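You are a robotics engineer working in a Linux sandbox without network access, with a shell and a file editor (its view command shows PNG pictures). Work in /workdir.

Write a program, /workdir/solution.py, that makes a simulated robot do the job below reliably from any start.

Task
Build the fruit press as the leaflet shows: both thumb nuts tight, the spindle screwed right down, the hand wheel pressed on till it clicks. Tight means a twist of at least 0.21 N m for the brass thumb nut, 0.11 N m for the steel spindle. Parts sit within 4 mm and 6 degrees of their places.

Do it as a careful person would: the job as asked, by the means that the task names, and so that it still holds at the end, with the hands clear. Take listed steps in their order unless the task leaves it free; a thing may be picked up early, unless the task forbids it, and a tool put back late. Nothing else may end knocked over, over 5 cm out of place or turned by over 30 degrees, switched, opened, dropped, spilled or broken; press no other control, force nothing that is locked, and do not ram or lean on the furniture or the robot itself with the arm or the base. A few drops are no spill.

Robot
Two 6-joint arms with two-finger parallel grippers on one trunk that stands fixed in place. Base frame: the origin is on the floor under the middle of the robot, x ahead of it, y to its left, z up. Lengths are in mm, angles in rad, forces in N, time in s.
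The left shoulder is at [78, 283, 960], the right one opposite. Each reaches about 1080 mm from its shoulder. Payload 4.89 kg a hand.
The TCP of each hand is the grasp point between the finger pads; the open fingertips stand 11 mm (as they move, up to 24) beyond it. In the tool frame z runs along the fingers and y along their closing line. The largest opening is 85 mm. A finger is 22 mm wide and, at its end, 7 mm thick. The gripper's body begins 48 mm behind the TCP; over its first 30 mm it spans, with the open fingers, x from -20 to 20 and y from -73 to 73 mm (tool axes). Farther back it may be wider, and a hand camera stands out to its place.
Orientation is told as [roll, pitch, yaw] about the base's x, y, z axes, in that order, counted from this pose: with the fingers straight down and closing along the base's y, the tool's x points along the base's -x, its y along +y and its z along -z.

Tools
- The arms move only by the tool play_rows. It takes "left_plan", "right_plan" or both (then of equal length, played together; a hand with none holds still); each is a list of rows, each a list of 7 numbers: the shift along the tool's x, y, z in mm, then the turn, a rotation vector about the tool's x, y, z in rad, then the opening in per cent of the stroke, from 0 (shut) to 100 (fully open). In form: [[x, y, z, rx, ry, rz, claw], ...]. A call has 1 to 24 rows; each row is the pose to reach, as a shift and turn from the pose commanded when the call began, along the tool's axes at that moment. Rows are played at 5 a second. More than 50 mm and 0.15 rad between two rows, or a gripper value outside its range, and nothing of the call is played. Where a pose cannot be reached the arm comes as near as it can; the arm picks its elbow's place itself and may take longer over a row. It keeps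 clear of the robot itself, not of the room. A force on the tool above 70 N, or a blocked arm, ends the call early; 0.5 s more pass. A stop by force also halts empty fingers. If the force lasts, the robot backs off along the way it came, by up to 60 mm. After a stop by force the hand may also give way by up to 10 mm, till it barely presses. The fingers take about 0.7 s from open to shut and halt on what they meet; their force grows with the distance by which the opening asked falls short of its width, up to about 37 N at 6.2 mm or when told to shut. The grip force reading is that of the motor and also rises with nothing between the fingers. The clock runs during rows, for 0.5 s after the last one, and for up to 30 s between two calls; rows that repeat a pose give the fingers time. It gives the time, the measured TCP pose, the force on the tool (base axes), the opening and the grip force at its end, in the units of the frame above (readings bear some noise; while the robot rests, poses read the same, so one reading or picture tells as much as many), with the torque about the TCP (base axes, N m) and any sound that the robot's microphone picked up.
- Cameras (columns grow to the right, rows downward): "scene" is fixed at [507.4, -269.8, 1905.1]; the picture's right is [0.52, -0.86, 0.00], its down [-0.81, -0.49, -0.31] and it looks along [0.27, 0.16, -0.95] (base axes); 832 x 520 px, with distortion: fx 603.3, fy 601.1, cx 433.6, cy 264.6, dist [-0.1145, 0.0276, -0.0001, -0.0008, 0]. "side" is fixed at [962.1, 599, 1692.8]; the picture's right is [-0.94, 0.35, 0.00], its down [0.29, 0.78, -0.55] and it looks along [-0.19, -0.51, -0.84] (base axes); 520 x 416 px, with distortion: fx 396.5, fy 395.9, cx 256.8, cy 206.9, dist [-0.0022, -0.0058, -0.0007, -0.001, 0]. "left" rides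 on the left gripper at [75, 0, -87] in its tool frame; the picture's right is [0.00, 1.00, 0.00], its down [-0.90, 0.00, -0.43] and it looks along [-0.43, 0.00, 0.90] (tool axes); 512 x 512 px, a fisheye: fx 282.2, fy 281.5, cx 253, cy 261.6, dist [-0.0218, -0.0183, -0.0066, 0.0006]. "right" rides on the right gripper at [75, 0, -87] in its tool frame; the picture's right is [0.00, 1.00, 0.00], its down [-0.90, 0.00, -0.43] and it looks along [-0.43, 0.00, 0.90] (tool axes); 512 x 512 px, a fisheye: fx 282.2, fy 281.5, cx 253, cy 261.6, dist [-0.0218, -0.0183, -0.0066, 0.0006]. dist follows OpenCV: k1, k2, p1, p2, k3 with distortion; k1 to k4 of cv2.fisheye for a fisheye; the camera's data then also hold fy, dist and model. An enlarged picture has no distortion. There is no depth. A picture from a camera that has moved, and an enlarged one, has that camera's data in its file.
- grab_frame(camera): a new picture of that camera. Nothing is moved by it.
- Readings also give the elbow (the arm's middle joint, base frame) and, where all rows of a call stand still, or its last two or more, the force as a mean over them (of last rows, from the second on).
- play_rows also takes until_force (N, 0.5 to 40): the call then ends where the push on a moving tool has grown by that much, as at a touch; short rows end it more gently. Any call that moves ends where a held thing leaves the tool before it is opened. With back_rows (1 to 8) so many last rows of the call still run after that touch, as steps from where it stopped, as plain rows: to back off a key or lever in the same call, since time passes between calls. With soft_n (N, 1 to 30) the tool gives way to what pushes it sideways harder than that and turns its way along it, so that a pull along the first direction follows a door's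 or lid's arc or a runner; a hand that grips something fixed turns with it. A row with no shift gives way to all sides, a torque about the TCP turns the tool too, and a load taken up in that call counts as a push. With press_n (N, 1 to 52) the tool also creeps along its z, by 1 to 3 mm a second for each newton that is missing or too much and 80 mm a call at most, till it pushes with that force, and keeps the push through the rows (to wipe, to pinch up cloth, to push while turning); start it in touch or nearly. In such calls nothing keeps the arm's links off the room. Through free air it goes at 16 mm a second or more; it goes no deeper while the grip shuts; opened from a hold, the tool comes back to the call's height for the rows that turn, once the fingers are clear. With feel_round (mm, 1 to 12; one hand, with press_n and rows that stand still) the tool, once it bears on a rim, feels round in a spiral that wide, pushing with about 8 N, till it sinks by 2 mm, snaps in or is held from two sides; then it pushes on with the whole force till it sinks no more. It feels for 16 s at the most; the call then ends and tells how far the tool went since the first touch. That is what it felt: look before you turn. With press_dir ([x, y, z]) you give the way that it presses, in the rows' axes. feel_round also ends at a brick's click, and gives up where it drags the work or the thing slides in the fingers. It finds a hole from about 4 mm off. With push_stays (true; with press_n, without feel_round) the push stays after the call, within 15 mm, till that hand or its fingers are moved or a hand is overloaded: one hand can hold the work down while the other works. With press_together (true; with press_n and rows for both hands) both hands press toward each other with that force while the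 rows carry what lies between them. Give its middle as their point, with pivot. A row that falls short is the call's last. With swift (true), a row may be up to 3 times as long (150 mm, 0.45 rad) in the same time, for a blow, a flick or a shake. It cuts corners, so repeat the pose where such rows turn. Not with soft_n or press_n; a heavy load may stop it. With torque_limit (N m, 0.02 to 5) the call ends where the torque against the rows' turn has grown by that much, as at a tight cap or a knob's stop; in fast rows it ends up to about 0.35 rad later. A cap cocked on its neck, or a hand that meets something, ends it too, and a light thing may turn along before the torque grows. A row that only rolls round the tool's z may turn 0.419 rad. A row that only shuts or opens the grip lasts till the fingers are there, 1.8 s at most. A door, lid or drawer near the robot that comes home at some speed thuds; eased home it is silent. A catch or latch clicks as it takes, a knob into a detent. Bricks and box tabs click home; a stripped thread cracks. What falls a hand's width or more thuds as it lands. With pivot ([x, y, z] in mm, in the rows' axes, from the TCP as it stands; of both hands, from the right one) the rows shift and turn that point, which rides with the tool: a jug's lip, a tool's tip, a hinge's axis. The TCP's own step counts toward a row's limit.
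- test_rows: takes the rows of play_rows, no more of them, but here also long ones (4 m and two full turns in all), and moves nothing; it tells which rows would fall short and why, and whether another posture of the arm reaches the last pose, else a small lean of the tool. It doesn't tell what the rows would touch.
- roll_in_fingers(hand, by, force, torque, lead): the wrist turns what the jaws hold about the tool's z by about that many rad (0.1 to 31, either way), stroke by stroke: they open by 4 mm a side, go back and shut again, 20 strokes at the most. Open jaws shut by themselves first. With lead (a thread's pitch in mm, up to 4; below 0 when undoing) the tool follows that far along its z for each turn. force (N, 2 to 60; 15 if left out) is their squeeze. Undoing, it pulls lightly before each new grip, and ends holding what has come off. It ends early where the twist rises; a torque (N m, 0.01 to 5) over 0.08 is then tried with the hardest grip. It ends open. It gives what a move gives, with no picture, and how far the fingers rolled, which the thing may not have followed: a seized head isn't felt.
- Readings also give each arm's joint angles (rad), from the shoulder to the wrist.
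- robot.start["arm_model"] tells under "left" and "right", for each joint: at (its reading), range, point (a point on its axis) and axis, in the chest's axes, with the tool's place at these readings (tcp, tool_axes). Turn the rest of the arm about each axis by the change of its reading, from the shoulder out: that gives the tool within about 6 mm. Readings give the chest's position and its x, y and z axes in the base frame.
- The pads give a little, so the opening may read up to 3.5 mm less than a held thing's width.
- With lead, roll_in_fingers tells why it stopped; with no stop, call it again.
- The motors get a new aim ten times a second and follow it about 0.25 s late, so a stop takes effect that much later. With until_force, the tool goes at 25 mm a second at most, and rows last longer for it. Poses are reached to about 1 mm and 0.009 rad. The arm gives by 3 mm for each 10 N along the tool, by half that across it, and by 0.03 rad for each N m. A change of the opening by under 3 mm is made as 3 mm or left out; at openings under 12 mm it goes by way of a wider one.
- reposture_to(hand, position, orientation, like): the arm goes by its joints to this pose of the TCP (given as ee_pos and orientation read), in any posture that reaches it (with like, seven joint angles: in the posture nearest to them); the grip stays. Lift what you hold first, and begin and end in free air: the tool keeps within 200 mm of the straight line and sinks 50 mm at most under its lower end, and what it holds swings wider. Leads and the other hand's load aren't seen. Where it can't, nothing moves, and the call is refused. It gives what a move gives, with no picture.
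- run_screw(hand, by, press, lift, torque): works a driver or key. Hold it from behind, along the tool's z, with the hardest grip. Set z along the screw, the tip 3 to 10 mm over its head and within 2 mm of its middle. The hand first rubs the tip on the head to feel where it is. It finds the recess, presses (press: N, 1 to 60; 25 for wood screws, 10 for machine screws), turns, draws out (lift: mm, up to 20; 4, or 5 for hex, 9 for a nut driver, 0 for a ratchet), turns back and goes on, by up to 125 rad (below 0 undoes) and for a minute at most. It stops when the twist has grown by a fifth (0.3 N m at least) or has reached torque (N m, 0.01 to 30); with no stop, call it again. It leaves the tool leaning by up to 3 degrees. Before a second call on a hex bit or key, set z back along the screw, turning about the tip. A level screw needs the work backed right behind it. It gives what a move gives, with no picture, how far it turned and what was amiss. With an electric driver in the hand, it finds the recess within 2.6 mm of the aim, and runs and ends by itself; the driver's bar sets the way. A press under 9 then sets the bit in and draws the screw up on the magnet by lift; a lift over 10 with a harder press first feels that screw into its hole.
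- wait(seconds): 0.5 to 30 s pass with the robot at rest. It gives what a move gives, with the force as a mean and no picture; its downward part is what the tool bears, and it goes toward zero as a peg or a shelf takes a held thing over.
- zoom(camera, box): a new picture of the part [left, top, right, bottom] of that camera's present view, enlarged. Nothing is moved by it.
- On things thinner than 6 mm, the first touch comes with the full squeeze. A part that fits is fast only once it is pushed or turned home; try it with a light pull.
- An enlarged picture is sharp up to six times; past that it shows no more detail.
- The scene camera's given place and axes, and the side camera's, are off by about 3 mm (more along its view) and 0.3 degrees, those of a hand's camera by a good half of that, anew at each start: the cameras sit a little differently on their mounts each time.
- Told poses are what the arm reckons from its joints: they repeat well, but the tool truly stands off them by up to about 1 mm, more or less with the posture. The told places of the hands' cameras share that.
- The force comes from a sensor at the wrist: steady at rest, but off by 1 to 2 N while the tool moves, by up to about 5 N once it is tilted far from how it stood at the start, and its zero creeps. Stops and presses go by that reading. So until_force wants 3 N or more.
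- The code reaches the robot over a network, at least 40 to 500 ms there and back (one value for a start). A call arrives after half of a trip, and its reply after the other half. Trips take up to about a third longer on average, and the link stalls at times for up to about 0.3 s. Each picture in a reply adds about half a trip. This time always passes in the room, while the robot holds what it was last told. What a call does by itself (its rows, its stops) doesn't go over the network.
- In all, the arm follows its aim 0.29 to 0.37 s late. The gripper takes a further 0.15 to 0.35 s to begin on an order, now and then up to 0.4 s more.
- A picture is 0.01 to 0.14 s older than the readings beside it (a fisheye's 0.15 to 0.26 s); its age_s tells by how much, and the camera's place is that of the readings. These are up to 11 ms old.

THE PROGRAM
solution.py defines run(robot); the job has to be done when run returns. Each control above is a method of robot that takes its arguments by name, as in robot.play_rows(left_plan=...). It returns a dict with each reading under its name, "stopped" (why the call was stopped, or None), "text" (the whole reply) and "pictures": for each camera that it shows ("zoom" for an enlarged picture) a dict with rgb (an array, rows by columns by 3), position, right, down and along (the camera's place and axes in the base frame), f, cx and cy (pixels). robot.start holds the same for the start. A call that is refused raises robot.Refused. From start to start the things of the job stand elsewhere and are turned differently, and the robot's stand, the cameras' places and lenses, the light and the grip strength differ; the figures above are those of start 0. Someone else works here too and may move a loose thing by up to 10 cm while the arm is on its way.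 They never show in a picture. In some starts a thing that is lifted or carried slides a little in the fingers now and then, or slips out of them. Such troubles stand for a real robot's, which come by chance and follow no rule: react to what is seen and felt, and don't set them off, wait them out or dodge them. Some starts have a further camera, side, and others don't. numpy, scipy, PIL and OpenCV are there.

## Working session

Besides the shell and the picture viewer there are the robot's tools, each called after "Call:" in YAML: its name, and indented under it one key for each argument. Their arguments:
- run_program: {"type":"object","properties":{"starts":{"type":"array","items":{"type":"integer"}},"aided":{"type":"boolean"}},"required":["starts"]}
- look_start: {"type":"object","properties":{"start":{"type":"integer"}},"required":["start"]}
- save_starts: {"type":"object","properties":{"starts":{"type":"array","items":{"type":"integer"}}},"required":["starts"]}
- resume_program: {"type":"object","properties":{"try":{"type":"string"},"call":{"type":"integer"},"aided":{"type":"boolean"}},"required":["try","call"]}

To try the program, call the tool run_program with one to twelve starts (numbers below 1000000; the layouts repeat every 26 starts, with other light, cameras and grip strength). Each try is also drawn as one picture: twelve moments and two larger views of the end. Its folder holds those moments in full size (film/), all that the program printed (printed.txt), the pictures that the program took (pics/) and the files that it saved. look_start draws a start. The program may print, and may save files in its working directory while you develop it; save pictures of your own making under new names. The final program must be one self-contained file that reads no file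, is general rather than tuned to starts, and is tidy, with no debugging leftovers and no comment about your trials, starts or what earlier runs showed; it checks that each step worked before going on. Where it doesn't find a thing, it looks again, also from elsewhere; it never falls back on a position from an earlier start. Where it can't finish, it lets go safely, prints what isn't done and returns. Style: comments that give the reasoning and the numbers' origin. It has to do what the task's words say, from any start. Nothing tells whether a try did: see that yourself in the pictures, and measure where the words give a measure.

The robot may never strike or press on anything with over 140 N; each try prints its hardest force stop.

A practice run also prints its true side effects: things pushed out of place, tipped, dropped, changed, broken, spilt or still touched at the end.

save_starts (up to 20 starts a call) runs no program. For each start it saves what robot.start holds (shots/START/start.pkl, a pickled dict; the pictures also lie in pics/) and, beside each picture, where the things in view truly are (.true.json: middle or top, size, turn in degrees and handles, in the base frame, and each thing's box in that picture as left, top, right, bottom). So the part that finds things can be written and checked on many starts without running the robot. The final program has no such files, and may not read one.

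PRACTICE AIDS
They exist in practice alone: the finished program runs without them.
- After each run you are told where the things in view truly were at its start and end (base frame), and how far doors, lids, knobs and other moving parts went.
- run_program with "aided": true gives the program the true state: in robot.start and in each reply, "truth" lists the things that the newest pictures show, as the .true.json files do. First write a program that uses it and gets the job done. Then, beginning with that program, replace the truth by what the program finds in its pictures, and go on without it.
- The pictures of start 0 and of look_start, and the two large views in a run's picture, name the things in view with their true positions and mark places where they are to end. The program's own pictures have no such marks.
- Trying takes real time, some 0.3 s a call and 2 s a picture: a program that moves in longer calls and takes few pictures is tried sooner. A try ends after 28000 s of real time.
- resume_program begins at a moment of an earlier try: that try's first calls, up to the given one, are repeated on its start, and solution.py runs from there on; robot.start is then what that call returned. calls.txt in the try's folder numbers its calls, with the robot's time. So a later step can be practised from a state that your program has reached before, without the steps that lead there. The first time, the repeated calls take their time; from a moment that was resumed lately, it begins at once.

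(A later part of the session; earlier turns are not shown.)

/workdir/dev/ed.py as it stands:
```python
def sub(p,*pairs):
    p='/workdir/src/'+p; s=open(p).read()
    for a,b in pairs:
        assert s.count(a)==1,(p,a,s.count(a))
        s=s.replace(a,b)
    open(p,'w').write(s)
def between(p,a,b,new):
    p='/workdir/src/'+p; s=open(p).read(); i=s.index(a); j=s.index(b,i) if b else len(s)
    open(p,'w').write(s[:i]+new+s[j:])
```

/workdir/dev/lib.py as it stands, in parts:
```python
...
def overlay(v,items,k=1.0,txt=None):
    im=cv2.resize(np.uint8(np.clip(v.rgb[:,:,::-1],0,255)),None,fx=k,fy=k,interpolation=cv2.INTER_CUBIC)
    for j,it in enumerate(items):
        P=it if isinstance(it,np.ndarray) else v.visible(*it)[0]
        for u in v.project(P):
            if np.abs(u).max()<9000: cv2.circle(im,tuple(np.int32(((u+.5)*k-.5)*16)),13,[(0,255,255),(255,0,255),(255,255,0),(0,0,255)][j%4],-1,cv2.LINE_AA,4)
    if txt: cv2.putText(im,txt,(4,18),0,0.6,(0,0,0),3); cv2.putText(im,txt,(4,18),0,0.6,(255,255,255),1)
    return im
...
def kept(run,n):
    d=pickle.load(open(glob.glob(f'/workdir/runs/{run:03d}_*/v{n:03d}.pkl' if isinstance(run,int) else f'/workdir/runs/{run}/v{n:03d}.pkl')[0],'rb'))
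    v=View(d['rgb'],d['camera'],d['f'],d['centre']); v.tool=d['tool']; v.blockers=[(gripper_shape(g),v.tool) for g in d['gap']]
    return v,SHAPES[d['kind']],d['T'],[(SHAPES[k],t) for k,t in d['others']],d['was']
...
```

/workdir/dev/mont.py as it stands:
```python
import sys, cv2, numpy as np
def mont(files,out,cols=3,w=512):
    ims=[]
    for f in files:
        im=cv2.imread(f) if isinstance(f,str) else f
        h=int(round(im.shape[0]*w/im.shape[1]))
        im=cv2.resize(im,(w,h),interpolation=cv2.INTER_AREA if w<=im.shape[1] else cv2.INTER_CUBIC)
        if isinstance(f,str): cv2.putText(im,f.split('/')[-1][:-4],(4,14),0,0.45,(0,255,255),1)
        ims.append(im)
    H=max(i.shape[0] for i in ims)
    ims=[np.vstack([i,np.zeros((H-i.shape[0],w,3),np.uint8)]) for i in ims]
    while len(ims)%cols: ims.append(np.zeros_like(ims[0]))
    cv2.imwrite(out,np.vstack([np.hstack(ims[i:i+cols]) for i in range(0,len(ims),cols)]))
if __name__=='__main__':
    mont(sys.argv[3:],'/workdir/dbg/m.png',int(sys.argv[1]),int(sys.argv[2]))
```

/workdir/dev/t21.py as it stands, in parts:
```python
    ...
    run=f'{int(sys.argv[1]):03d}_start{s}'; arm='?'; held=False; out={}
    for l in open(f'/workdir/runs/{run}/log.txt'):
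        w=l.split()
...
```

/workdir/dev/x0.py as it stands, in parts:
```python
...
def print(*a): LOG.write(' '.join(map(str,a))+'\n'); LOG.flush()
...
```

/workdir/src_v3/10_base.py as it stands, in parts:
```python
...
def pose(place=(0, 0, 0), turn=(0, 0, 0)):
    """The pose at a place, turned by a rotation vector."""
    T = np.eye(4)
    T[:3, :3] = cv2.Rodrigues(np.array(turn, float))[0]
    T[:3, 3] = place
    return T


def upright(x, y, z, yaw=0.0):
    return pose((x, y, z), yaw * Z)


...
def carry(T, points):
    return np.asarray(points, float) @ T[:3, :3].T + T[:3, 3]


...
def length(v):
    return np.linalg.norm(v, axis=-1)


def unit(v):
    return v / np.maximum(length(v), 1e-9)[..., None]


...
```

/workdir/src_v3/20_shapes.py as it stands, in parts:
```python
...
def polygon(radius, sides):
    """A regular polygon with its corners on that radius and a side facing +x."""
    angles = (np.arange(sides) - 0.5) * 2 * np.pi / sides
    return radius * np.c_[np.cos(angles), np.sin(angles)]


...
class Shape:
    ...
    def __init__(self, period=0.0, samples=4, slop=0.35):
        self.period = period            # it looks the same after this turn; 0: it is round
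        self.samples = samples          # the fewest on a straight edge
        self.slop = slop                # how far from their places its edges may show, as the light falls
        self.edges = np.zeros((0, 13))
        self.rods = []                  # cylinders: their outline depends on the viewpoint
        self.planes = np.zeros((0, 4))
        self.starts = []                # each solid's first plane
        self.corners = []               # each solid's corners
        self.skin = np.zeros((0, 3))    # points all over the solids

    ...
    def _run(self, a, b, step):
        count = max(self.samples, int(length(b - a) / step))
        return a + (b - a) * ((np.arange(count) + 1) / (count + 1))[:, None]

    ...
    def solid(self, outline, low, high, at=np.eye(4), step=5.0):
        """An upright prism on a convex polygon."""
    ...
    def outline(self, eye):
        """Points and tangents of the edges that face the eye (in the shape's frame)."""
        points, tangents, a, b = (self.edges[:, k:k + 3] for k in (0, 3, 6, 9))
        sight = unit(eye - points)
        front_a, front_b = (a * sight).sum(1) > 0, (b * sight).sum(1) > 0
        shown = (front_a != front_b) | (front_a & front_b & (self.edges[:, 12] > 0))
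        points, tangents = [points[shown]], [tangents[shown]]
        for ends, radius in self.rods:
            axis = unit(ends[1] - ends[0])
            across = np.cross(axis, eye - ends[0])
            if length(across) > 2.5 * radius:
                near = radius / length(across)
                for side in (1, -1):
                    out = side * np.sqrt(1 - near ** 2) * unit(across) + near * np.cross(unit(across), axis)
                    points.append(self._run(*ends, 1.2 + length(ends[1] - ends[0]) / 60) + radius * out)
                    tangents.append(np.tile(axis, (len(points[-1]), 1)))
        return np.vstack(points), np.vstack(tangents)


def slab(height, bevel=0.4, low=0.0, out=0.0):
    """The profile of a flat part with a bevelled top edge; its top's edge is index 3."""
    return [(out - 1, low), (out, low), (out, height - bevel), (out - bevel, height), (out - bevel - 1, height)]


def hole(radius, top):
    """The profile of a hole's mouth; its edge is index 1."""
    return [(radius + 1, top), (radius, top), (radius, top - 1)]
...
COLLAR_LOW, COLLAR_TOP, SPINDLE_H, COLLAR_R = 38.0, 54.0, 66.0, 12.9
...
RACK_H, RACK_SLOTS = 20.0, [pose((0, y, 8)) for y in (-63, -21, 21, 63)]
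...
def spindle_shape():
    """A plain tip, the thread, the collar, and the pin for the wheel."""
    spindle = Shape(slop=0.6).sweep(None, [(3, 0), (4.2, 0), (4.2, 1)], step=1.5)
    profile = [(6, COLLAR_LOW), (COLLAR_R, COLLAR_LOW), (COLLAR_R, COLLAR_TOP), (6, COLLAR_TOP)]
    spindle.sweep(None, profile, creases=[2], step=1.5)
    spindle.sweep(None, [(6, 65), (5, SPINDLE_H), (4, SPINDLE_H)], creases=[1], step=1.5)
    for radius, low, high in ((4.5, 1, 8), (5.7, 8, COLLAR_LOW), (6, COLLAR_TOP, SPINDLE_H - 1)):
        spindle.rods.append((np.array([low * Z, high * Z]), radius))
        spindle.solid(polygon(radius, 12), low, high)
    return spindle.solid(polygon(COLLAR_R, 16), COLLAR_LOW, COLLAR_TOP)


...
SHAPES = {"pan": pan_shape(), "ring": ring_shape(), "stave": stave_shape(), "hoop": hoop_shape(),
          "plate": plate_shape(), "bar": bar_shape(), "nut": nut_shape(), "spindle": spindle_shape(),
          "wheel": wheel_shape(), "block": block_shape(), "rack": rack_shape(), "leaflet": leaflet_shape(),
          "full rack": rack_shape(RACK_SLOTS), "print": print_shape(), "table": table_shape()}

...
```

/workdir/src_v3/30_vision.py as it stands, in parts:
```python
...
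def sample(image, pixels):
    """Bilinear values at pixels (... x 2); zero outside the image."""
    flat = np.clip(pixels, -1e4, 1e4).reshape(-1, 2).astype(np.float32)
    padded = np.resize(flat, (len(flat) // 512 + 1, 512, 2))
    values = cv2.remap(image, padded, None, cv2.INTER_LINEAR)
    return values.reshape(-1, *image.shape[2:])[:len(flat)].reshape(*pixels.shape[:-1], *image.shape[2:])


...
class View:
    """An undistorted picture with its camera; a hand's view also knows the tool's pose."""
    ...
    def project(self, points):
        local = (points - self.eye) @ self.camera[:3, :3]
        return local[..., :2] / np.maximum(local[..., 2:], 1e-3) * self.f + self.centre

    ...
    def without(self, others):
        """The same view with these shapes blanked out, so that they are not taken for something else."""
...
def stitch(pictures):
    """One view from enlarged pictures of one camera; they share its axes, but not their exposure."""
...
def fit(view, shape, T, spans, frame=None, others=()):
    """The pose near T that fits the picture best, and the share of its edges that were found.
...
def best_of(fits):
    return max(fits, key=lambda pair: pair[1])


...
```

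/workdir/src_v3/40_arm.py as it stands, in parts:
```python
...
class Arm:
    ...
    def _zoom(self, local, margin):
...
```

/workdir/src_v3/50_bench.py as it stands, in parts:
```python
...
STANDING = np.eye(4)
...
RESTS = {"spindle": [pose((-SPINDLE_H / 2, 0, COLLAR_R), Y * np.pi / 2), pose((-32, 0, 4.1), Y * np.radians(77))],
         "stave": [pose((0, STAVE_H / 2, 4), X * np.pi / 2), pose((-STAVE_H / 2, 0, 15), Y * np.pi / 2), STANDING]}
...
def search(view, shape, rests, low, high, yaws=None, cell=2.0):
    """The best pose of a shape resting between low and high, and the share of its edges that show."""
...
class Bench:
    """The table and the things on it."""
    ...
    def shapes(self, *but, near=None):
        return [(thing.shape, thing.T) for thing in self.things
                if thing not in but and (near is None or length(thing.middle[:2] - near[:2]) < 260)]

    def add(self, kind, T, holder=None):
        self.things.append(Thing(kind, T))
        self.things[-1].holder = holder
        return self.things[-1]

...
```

```bash
cd /workdir && cat >> dev/lib.py <<'EOF'
def runscene(run,after=0,camera_z=1800):
    """stitched scene (or side, camera_z=0) view of a run: first group of fixed-camera zooms after that call"""
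    P=[]
    for f in sorted(glob.glob(f'/workdir/runs/{run}/pics/*_zoom.json')):
        if int(f.split('/')[-1].split('_')[0])<=after: continue
        d=json.load(open(f))
        if d['position'][2]>1500 and (not P or d['position']==P[0]['position']):
            d['rgb']=cv2.imread(f[:-4]+'png')[:,:,::-1].copy(); P.append(d)
        elif P: break
    return stitch(P)
EOF
grep -E "find (block|spindle)" runs/024_start58/log.txt | head -4; python3 - <<'EOF'
exec(open('/workdir/dev/lib.py').read())
ims=[]
for run,p in (('024_start58',(745,-450)),('024_start71',(745,-425)),('024_start60',(777,-345)),('024_start67',(815,-195)),('024_start59',(800,-440)),('020_start61',(740,-360))):
    v=runscene(run)
    c=v.project(np.r_[p,750]).astype(int)
    im=overlay(v,[],2.5); x,y=np.int32(c*2.5-200)
    ims.append(im[y:y+400,x:x+400])
cv2.imwrite('dbg/m.png',np.vstack([np.hstack(ims[:3]),np.hstack(ims[3:])]))
EOF
```

```text
#12 find block [727.5, -432.0, 740.0, 0.0, 0.0, 0.5] 0.89
#12 find spindle [783.5, -434.3, 752.9, 76.6, 64.2, -76.6] 0.51
#313 find spindle [762.7, -626.5, 752.9, -126.7, 1.3, 126.7] 0.48
#323 find spindle [762.8, -626.9, 752.9, -126.5, 1.8, 126.5] 0.47
```

View /workdir/dbg/m.png

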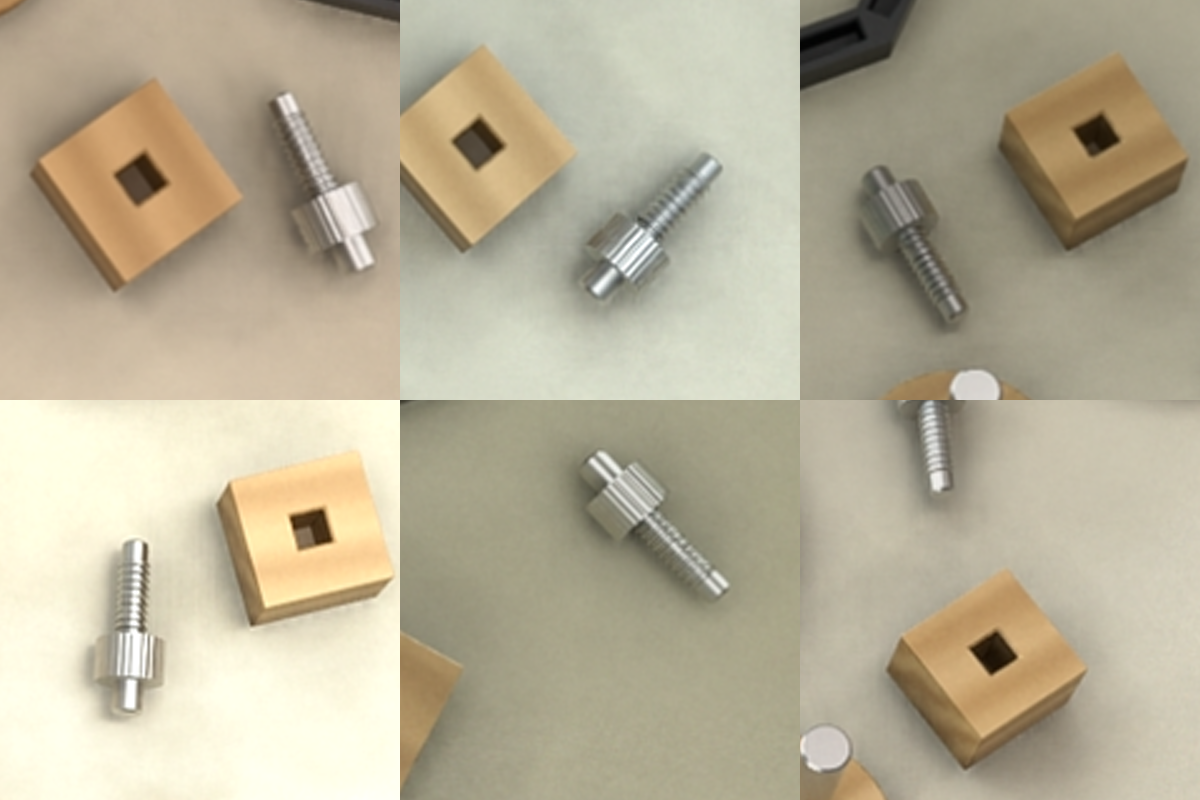

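```bash
cd /workdir && python3 - <<'EOF'
exec(open('dev/ed.py').read())
sub('20_shapes.py',
('''        self.rods = []                  # cylinders: their outline depends on the viewpoint
''','''        self.rods = []                  # cylinders: their outline depends on the viewpoint
        self.ribs = []                  # ribbed cylinders, and whether the ribs run round them or along
'''),
('''                    tangents.append(np.tile(axis, (len(points[-1]), 1)))
        return np.vstack(points), np.vstack(tangents)
''','''                    tangents.append(np.tile(axis, (len(points[-1]), 1)))
        for ends, radius, around in self.ribs:
            axis = unit(ends[1] - ends[0])
            across = np.cross(axis, unit(eye - ends[0]))
            if length(across) > 0.8:    # seen from the side, there is a rib's edge near any point
                for angle in np.linspace(-0.6, 0.6, int(radius / 2) + 1):
                    out = np.sin(angle) * unit(across) + np.cos(angle) * np.cross(unit(across), axis)
                    points.append(self._run(*ends, 1.7) + radius * out)
                    tangents.append(np.tile(np.cross(axis, out) if around else axis, (len(points[-1]), 1)))
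        return np.vstack(points), np.vstack(tangents)
'''),
('''    """A plain tip, the thread, the collar, and the pin for the wheel."""
''','''    """A plain tip, the thread, the collar, and the pin for the wheel.

    The steel mirrors the table, so that its outline may be faint; the thread and the collar's flutes always show.
    """
'''),
('''    return spindle.solid(polygon(COLLAR_R, 16), COLLAR_LOW, COLLAR_TOP)
''','''    spindle.ribs = [(np.outer((9, COLLAR_LOW - 2), Z), 6, True), (np.outer((COLLAR_LOW, COLLAR_TOP), Z), COLLAR_R, False)]
    return spindle.solid(polygon(COLLAR_R, 16), COLLAR_LOW, COLLAR_TOP)
'''))
EOF
cat > dev/t32.py <<'EOF'
exec(open('/workdir/dev/lib.py').read())
ims=[];seen=set()
for f in sorted(glob.glob('/workdir/runs/0[12]*/log.txt')):
    run=f.split('/')[3]; cnt=0
    L=open(f).read().split('\n')
    for a,b in zip(L,L[1:]):
        w=a.split()
        if len(w)>4 and w[1]=='see' and w[3]=='spindle' and 'TILT' in a and int(a.split('TILT')[1])>70 and ('cost' in b or 'not lie' in b):
            cnt+=1
            if cnt>3: continue
            n=int(w[2]); v,sh,T,oth,was=kept(run,n)
            mid=carry(was,33*Z); t0=time.time()
            v2=v.without(v.blockers)
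            t,q=best_of([fit(v2,sh,was,[14,14,0,0,0,0.2],pose(mid)),search(v2,sh,RESTS['spindle'],mid[:2]-40,mid[:2]+40,cell=1.0)])
            print(run,n,'old',w[4],'new %.2f'%q,carry(t,33*Z).round(1),'%.0f'%np.degrees(np.arctan2(t[1,2],t[0,2])),'%.1fs'%(time.time()-t0))
            c=v.project(carry(t,33*Z)).astype(int); im=overlay(v,[(sh,t)],1.0); x,y=np.clip(c-150,0,512-300)
            ims.append(cv2.resize(im[y:y+300,x:x+300],(240,240),interpolation=cv2.INTER_AREA))
while len(ims)%6: ims.append(ims[0]*0)
cv2.imwrite('dbg/m.png',np.vstack([np.hstack(ims[i:i+6]) for i in range(0,len(ims),6)]))
EOF
python3 dev/t32.py
```

```text
020_start29 73 old 0.61 new 0.54 [ 727.7 -178.6  751.5] -23 0.7s
020_start61 120 old 0.59 new 0.64 [ 821.2 -386.6  752.9] -31 0.7s
020_start61 131 old 0.56 new 0.59 [ 900.4 -424.6  751.5] -40 0.7s
020_start66 82 old 0.63 new 0.58 [ 705.9 -320.9  752.9] -84 0.6s
024_start58 71 old 0.56 new 0.59 [ 777.6 -471.7  752.9] -103 0.7s
024_start58 81 old 0.39 new 0.43 [ 704.4 -628.1  752.9] -3 0.7s
024_start58 90 old 0.43 new 0.45 [ 730.3 -626.2  752.9] -178 0.7s
024_start59 102 old 0.69 new 0.61 [ 834.2 -447.4  752.9] 71 0.6s
024_start60 102 old 0.37 new 0.54 [ 777.9 -308.5  752.9] -5 0.7s
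024_start60 110 old 0.32 new 0.35 [ 777.2 -306.3  751.5] -2 0.7s
024_start60 118 old 0.36 new 0.41 [ 777.1 -306.2  751.5] -4 0.7s
024_start67 10 old 0.51 new 0.47 [ 806.8 -162.   751.5] 167 0.7s
024_start67 26 old 0.58 new 0.52 [ 864.  -111.1  752.9] -46 0.7s
024_start67 41 old 0.56 new 0.52 [ 864.  -111.1  752.9] -46 0.7s
024_start71 77 old 0.42 new 0.51 [ 753.4 -446.1  751.5] -176 0.7s
024_start71 85 old 0.39 new 0.53 [ 755.3 -446.2  752.9] -174 0.7s
024_start71 93 old 0.38 new 0.52 [ 751.6 -446.7  751.5] -176 0.7s
```

View /workdir/dbg/m.png

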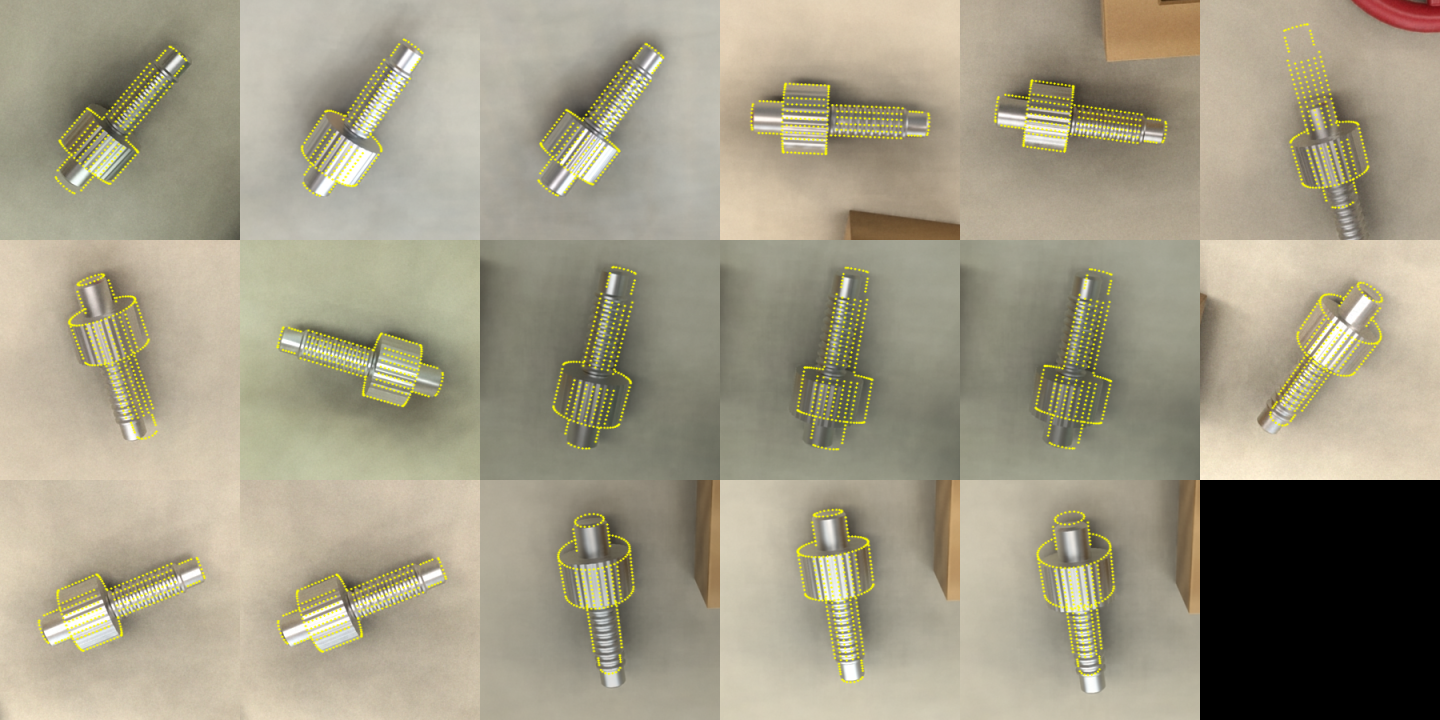

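```bash
cd /workdir && python3 - <<'EOF'
exec(open('/workdir/dev/lib.py').read())
import re
tr={}
for s in (3,6,7,8,9,14,15,19):
    J=json.load(open(f'shots/{s}/pics/000_scene.true.json'))
    J=J if isinstance(J,list) else J[list(J)[0]]
    t=[t for t in J if 'spindle' in t['name']][0]; print(s,{k:v for k,v in t.items() if k not in('name','box')}); tr[s]=t
for f in sorted(glob.glob('/workdir/runs/0[12]*/log.txt')):
    s=int(f.split('/')[3].split('start')[1])
    if s%26 in tr:
        l=[l for l in open(f) if 'find spindle' in l]
        if l: print(f.split('/')[3],s%26,l[0].strip())
EOF
```

```text
Traceback (most recent call last):
  File "<stdin>", line 7, in <module>
TypeError: 'float' object is not iterable
```

```bash
cd /workdir && cat > dev/sp.py <<'EOF'
exec(open('/workdir/dev/lib.py').read())
TR={}
for s in (3,6,7,8,9,14,15,19):
    J=json.load(open(f'/workdir/shots/{s}/pics/000_scene.true.json'))
    J=[v for v in J.values() if isinstance(v,list) and v and isinstance(v[0],dict)][0] if isinstance(J,dict) else J
    TR[s]=[t for t in J if 'spindle' in t['name']][0]
EOF
python3 - <<'EOF'
exec(open('/workdir/dev/sp.py').read())
for s,t in TR.items(): print(s,{k:v for k,v in t.items() if k not in('name','box')})
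for f in sorted(glob.glob('/workdir/runs/0[12]*/log.txt')):
    s=int(f.split('/')[3].split('start')[1])
    if s%26 in TR:
        l=[l for l in open(f) if 'find spindle' in l]
        if l:
            a=np.array(eval(l[0][l[0].index('['):l[0].index(']')+1])); T=pose(a[:3],np.radians(a[3:]))
            print(f.split('/')[3],s%26,carry(T,33*Z).round(1),'%.0f'%np.degrees(np.arctan2(T[1,2],T[0,2])),l[0].split()[-1])
EOF
```

```text
3 {'centre': [725.0, -178.0, 753.0], 'size': [26.0, 26.0, 66.0], 'yaw': -111.0, 'tilt': 90, 'foot_top_z': [737.0, 768.0]}
6 {'centre': [779.0, -471.0, 753.0], 'size': [26.0, 26.0, 66.0], 'yaw': 168.0, 'tilt': 90, 'foot_top_z': [737.0, 768.0]}
7 {'centre': [833.0, -448.0, 753.0], 'size': [26.0, 26.0, 66.0], 'yaw': -19.0, 'tilt': 90, 'foot_top_z': [735.0, 771.0]}
8 {'centre': [777.0, -309.0, 753.0], 'size': [26.0, 26.0, 66.0], 'yaw': 88.0, 'tilt': 90, 'foot_top_z': [737.0, 768.0]}
9 {'centre': [821.0, -385.0, 753.0], 'size': [26.0, 26.0, 66.0], 'yaw': -121.0, 'tilt': 90, 'foot_top_z': [738.0, 768.0]}
14 {'centre': [706.0, -321.0, 753.0], 'size': [26.0, 26.0, 66.0], 'yaw': -175.0, 'tilt': 90, 'foot_top_z': [737.0, 768.0]}
15 {'centre': [808.0, -164.0, 753.0], 'size': [26.0, 26.0, 66.0], 'yaw': -108.0, 'tilt': 90, 'foot_top_z': [737.0, 768.0]}
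19 {'centre': [756.0, -447.0, 753.0], 'size': [26.0, 26.0, 66.0], 'yaw': -84.0, 'tilt': 90, 'foot_top_z': [737.0, 768.0]}
016_start3 3 [ 729.9 -173.3  752.9] -21 0.52
018_start15 15 [ 814.  -160.   752.9] 164 0.49
019_start32 6 [ 775.5 -473.   752.9] -102 0.61
019_start33 7 [ 827.6 -442.4  752.9] 66 0.54
019_start34 8 [ 785.  -310.   752.9] -2 0.49
019_start35 9 [ 825.6 -408.7  752.9] 62 0.35
019_start40 14 [ 703.6 -316.1  752.9] -81 0.41
019_start45 19 [ 722.4 -403.1  752.9] -85 0.26
020_start29 3 [ 718.7 -187.6  751.5] -25 0.46
020_start61 9 [ 816.2 -391.6  752.9] -32 0.42
020_start66 14 [ 706.2 -325.5  751.5] -82 0.57
024_start58 6 [ 777.7 -466.8  752.9] -100 0.51
024_start59 7 [ 829.1 -442.7  752.9] 69 0.49
024_start60 8 [ 780.6 -301.8  751.5] 3 0.52
024_start67 15 [ 812.4 -162.3  752.9] 162 0.59
024_start71 19 [ 752.1 -438.7  752.9] -175 0.45
```

```bash
cd /workdir && cat >> dev/sp.py <<'EOF'
RUNS=['016_start3','018_start15','019_start32','019_start33','019_start34','019_start35','019_start40','019_start45','020_start29','020_start61','020_start66','024_start58','024_start59','024_start60','024_start67','024_start71']
def truth(run):
    t=TR[int(run.split('start')[1])%26]; h={3:-21,6:-102,7:71,8:-2,9:-31,14:-85,15:162,19:-174}[int(run.split('start')[1])%26]
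    return np.array(t['centre'][:2]),h
def logbench(run):
    b=Bench(); seen=[]
    for l in open(f'/workdir/runs/{run}/log.txt'):
        if ' see ' in l: break
        if ' find ' in l:
            kind=l[l.index('find ')+5:l.index('[')].strip(); a=np.array(eval(l[l.index('['):l.index(']')+1])); T=pose(a[:3],np.radians(a[3:])); q=float(l.split()[-1])
            if kind=='spindle' or q<0.3: continue
            if kind=='full rack':
                r=b.add('rack',T); [b.add('stave',T@s,r) for s in RACK_SLOTS]
            else: b.add('leaflet' if kind=='print' else kind,T)
    return b
def scenes():
    import os
    if not os.path.exists('/workdir/dbg/spscenes.pkl'):
        D={}
        for run in RUNS:
            v=runscene(run); b=logbench(run); b.table=search(v,SHAPES['table'],[STANDING],(800,-400),(1200,400),[0],5.0)[0]
            w=v.without(b.shapes()+[(SHAPES['table'],b.table)])
            D[run]=(np.uint8(np.clip(v.rgb,0,255)),v.camera,v.f,v.centre,np.uint8(w.known),b.table)
        pickle.dump(D,open('/workdir/dbg/spscenes.pkl','wb'))
    for run,d in pickle.load(open('/workdir/dbg/spscenes.pkl','rb')).items():
        yield run,View(d[0],d[1],d[2],d[3],np.float32(d[4])),d[5]
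CLOSE=[('020_start29',73),('020_start61',120),('020_start66',82),('024_start58',71),('024_start59',102),('024_start60',102),('024_start60',110),('024_start60',118),('024_start67',10),('024_start71',77),('024_start71',85),('024_start71',93),('024_start58',81),('024_start58',90),('024_start67',26)]
def closes():
    for run,n in CLOSE:
        v,sh,T,oth,was=kept(run,n); c,h=truth(run)
        if (run,n) in CLOSE[-3:-1]: c,h=np.array([729.5,-630.8]),-179
        if (run,n)==CLOSE[-1]: c,h=np.array([864,-111.]),-46
        yield f'{run}#{n}',v.without(v.blockers),c,h
def patch(v,c,h,cell=0.5,z=752.9,size=(180,90)):
    T=upright(*c,z,np.radians(h)); xs,ys=[(np.arange(n)-n/2)*cell for n in size]
    P=carry(T,np.stack([*np.meshgrid(xs,ys),np.zeros(size[::-1])],-1))
    return sample(v.rgb.astype(np.float32),v.project(P))
EOF
python3 - <<'EOF'
exec(open('/workdir/dev/sp.py').read())
ims=[patch(v,c,h,0.4,size=(220,110)) for n,v,c,h in closes()]
ims.append(ims[0]*0)
ims+=[patch(v,*truth(run),0.4,size=(220,110)) for run,v,t in scenes()]
cv2.imwrite('dbg/m.png',np.uint8(np.vstack([np.hstack(ims[i:i+4]) for i in range(0,32,4)]))[:,:,::-1])
EOF
```

```text
(no output)
```

View /workdir/dbg/m.png

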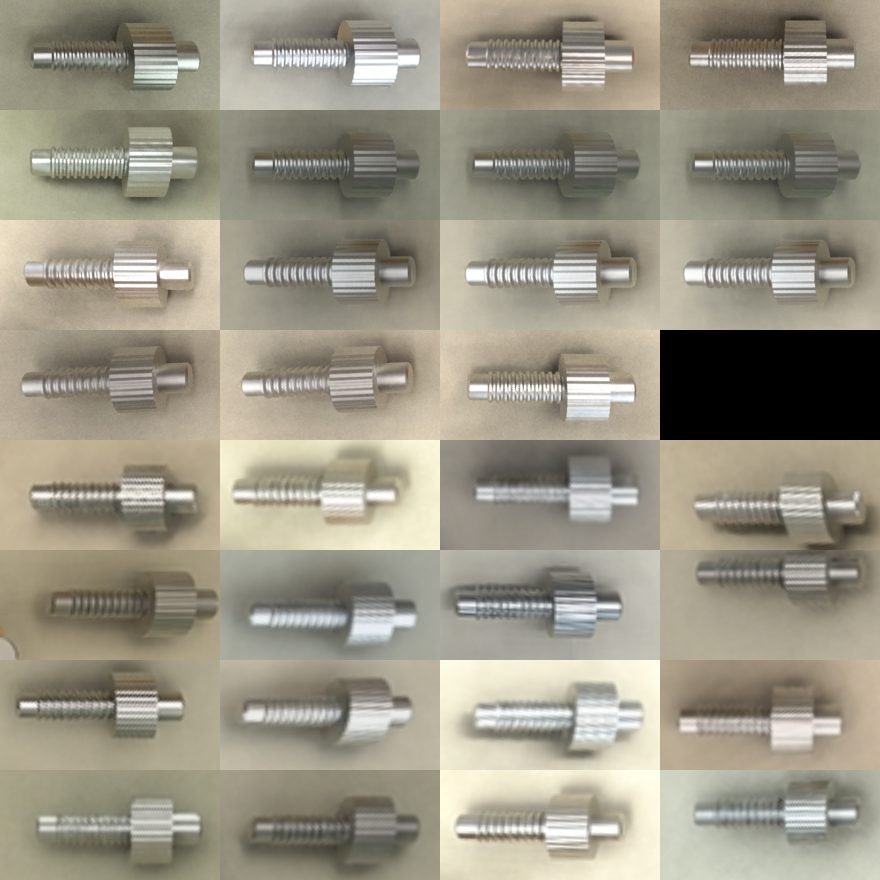

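```bash
cd /workdir && wc -l src/* && ls dev
```

```text
    87 src/10_base.py
   368 src/20_shapes.py
   276 src/30_vision.py
   223 src/40_arm.py
   222 src/50_bench.py
   177 src/60_plan.py
   291 src/70_hands.py
   385 src/80_job.py
  2029 total
build.py
collect.py
dbg.py
ed.py
fit0.py
geo.py
lg.sh
lib.py
mont.py
res.py
slides.py
sp.py
surveyonly.py
t1.py
t10.py
t11.py
t12.py
t13.py
t14.py
t15.py
t16.py
t17.py
t18.py
t19.py
t2.py
t20.py
t21.py
t22.py
t23.py
t24.py
t25.py
t26.py
t27.py
t3.py
t30.py
t31.py
t32.py
t4.py
t5.py
t6.py
t7.py
t8.py
t9.py
vm.py
x0.py
x1.py
x2.py
x3.py
x4.py
x5.py
```

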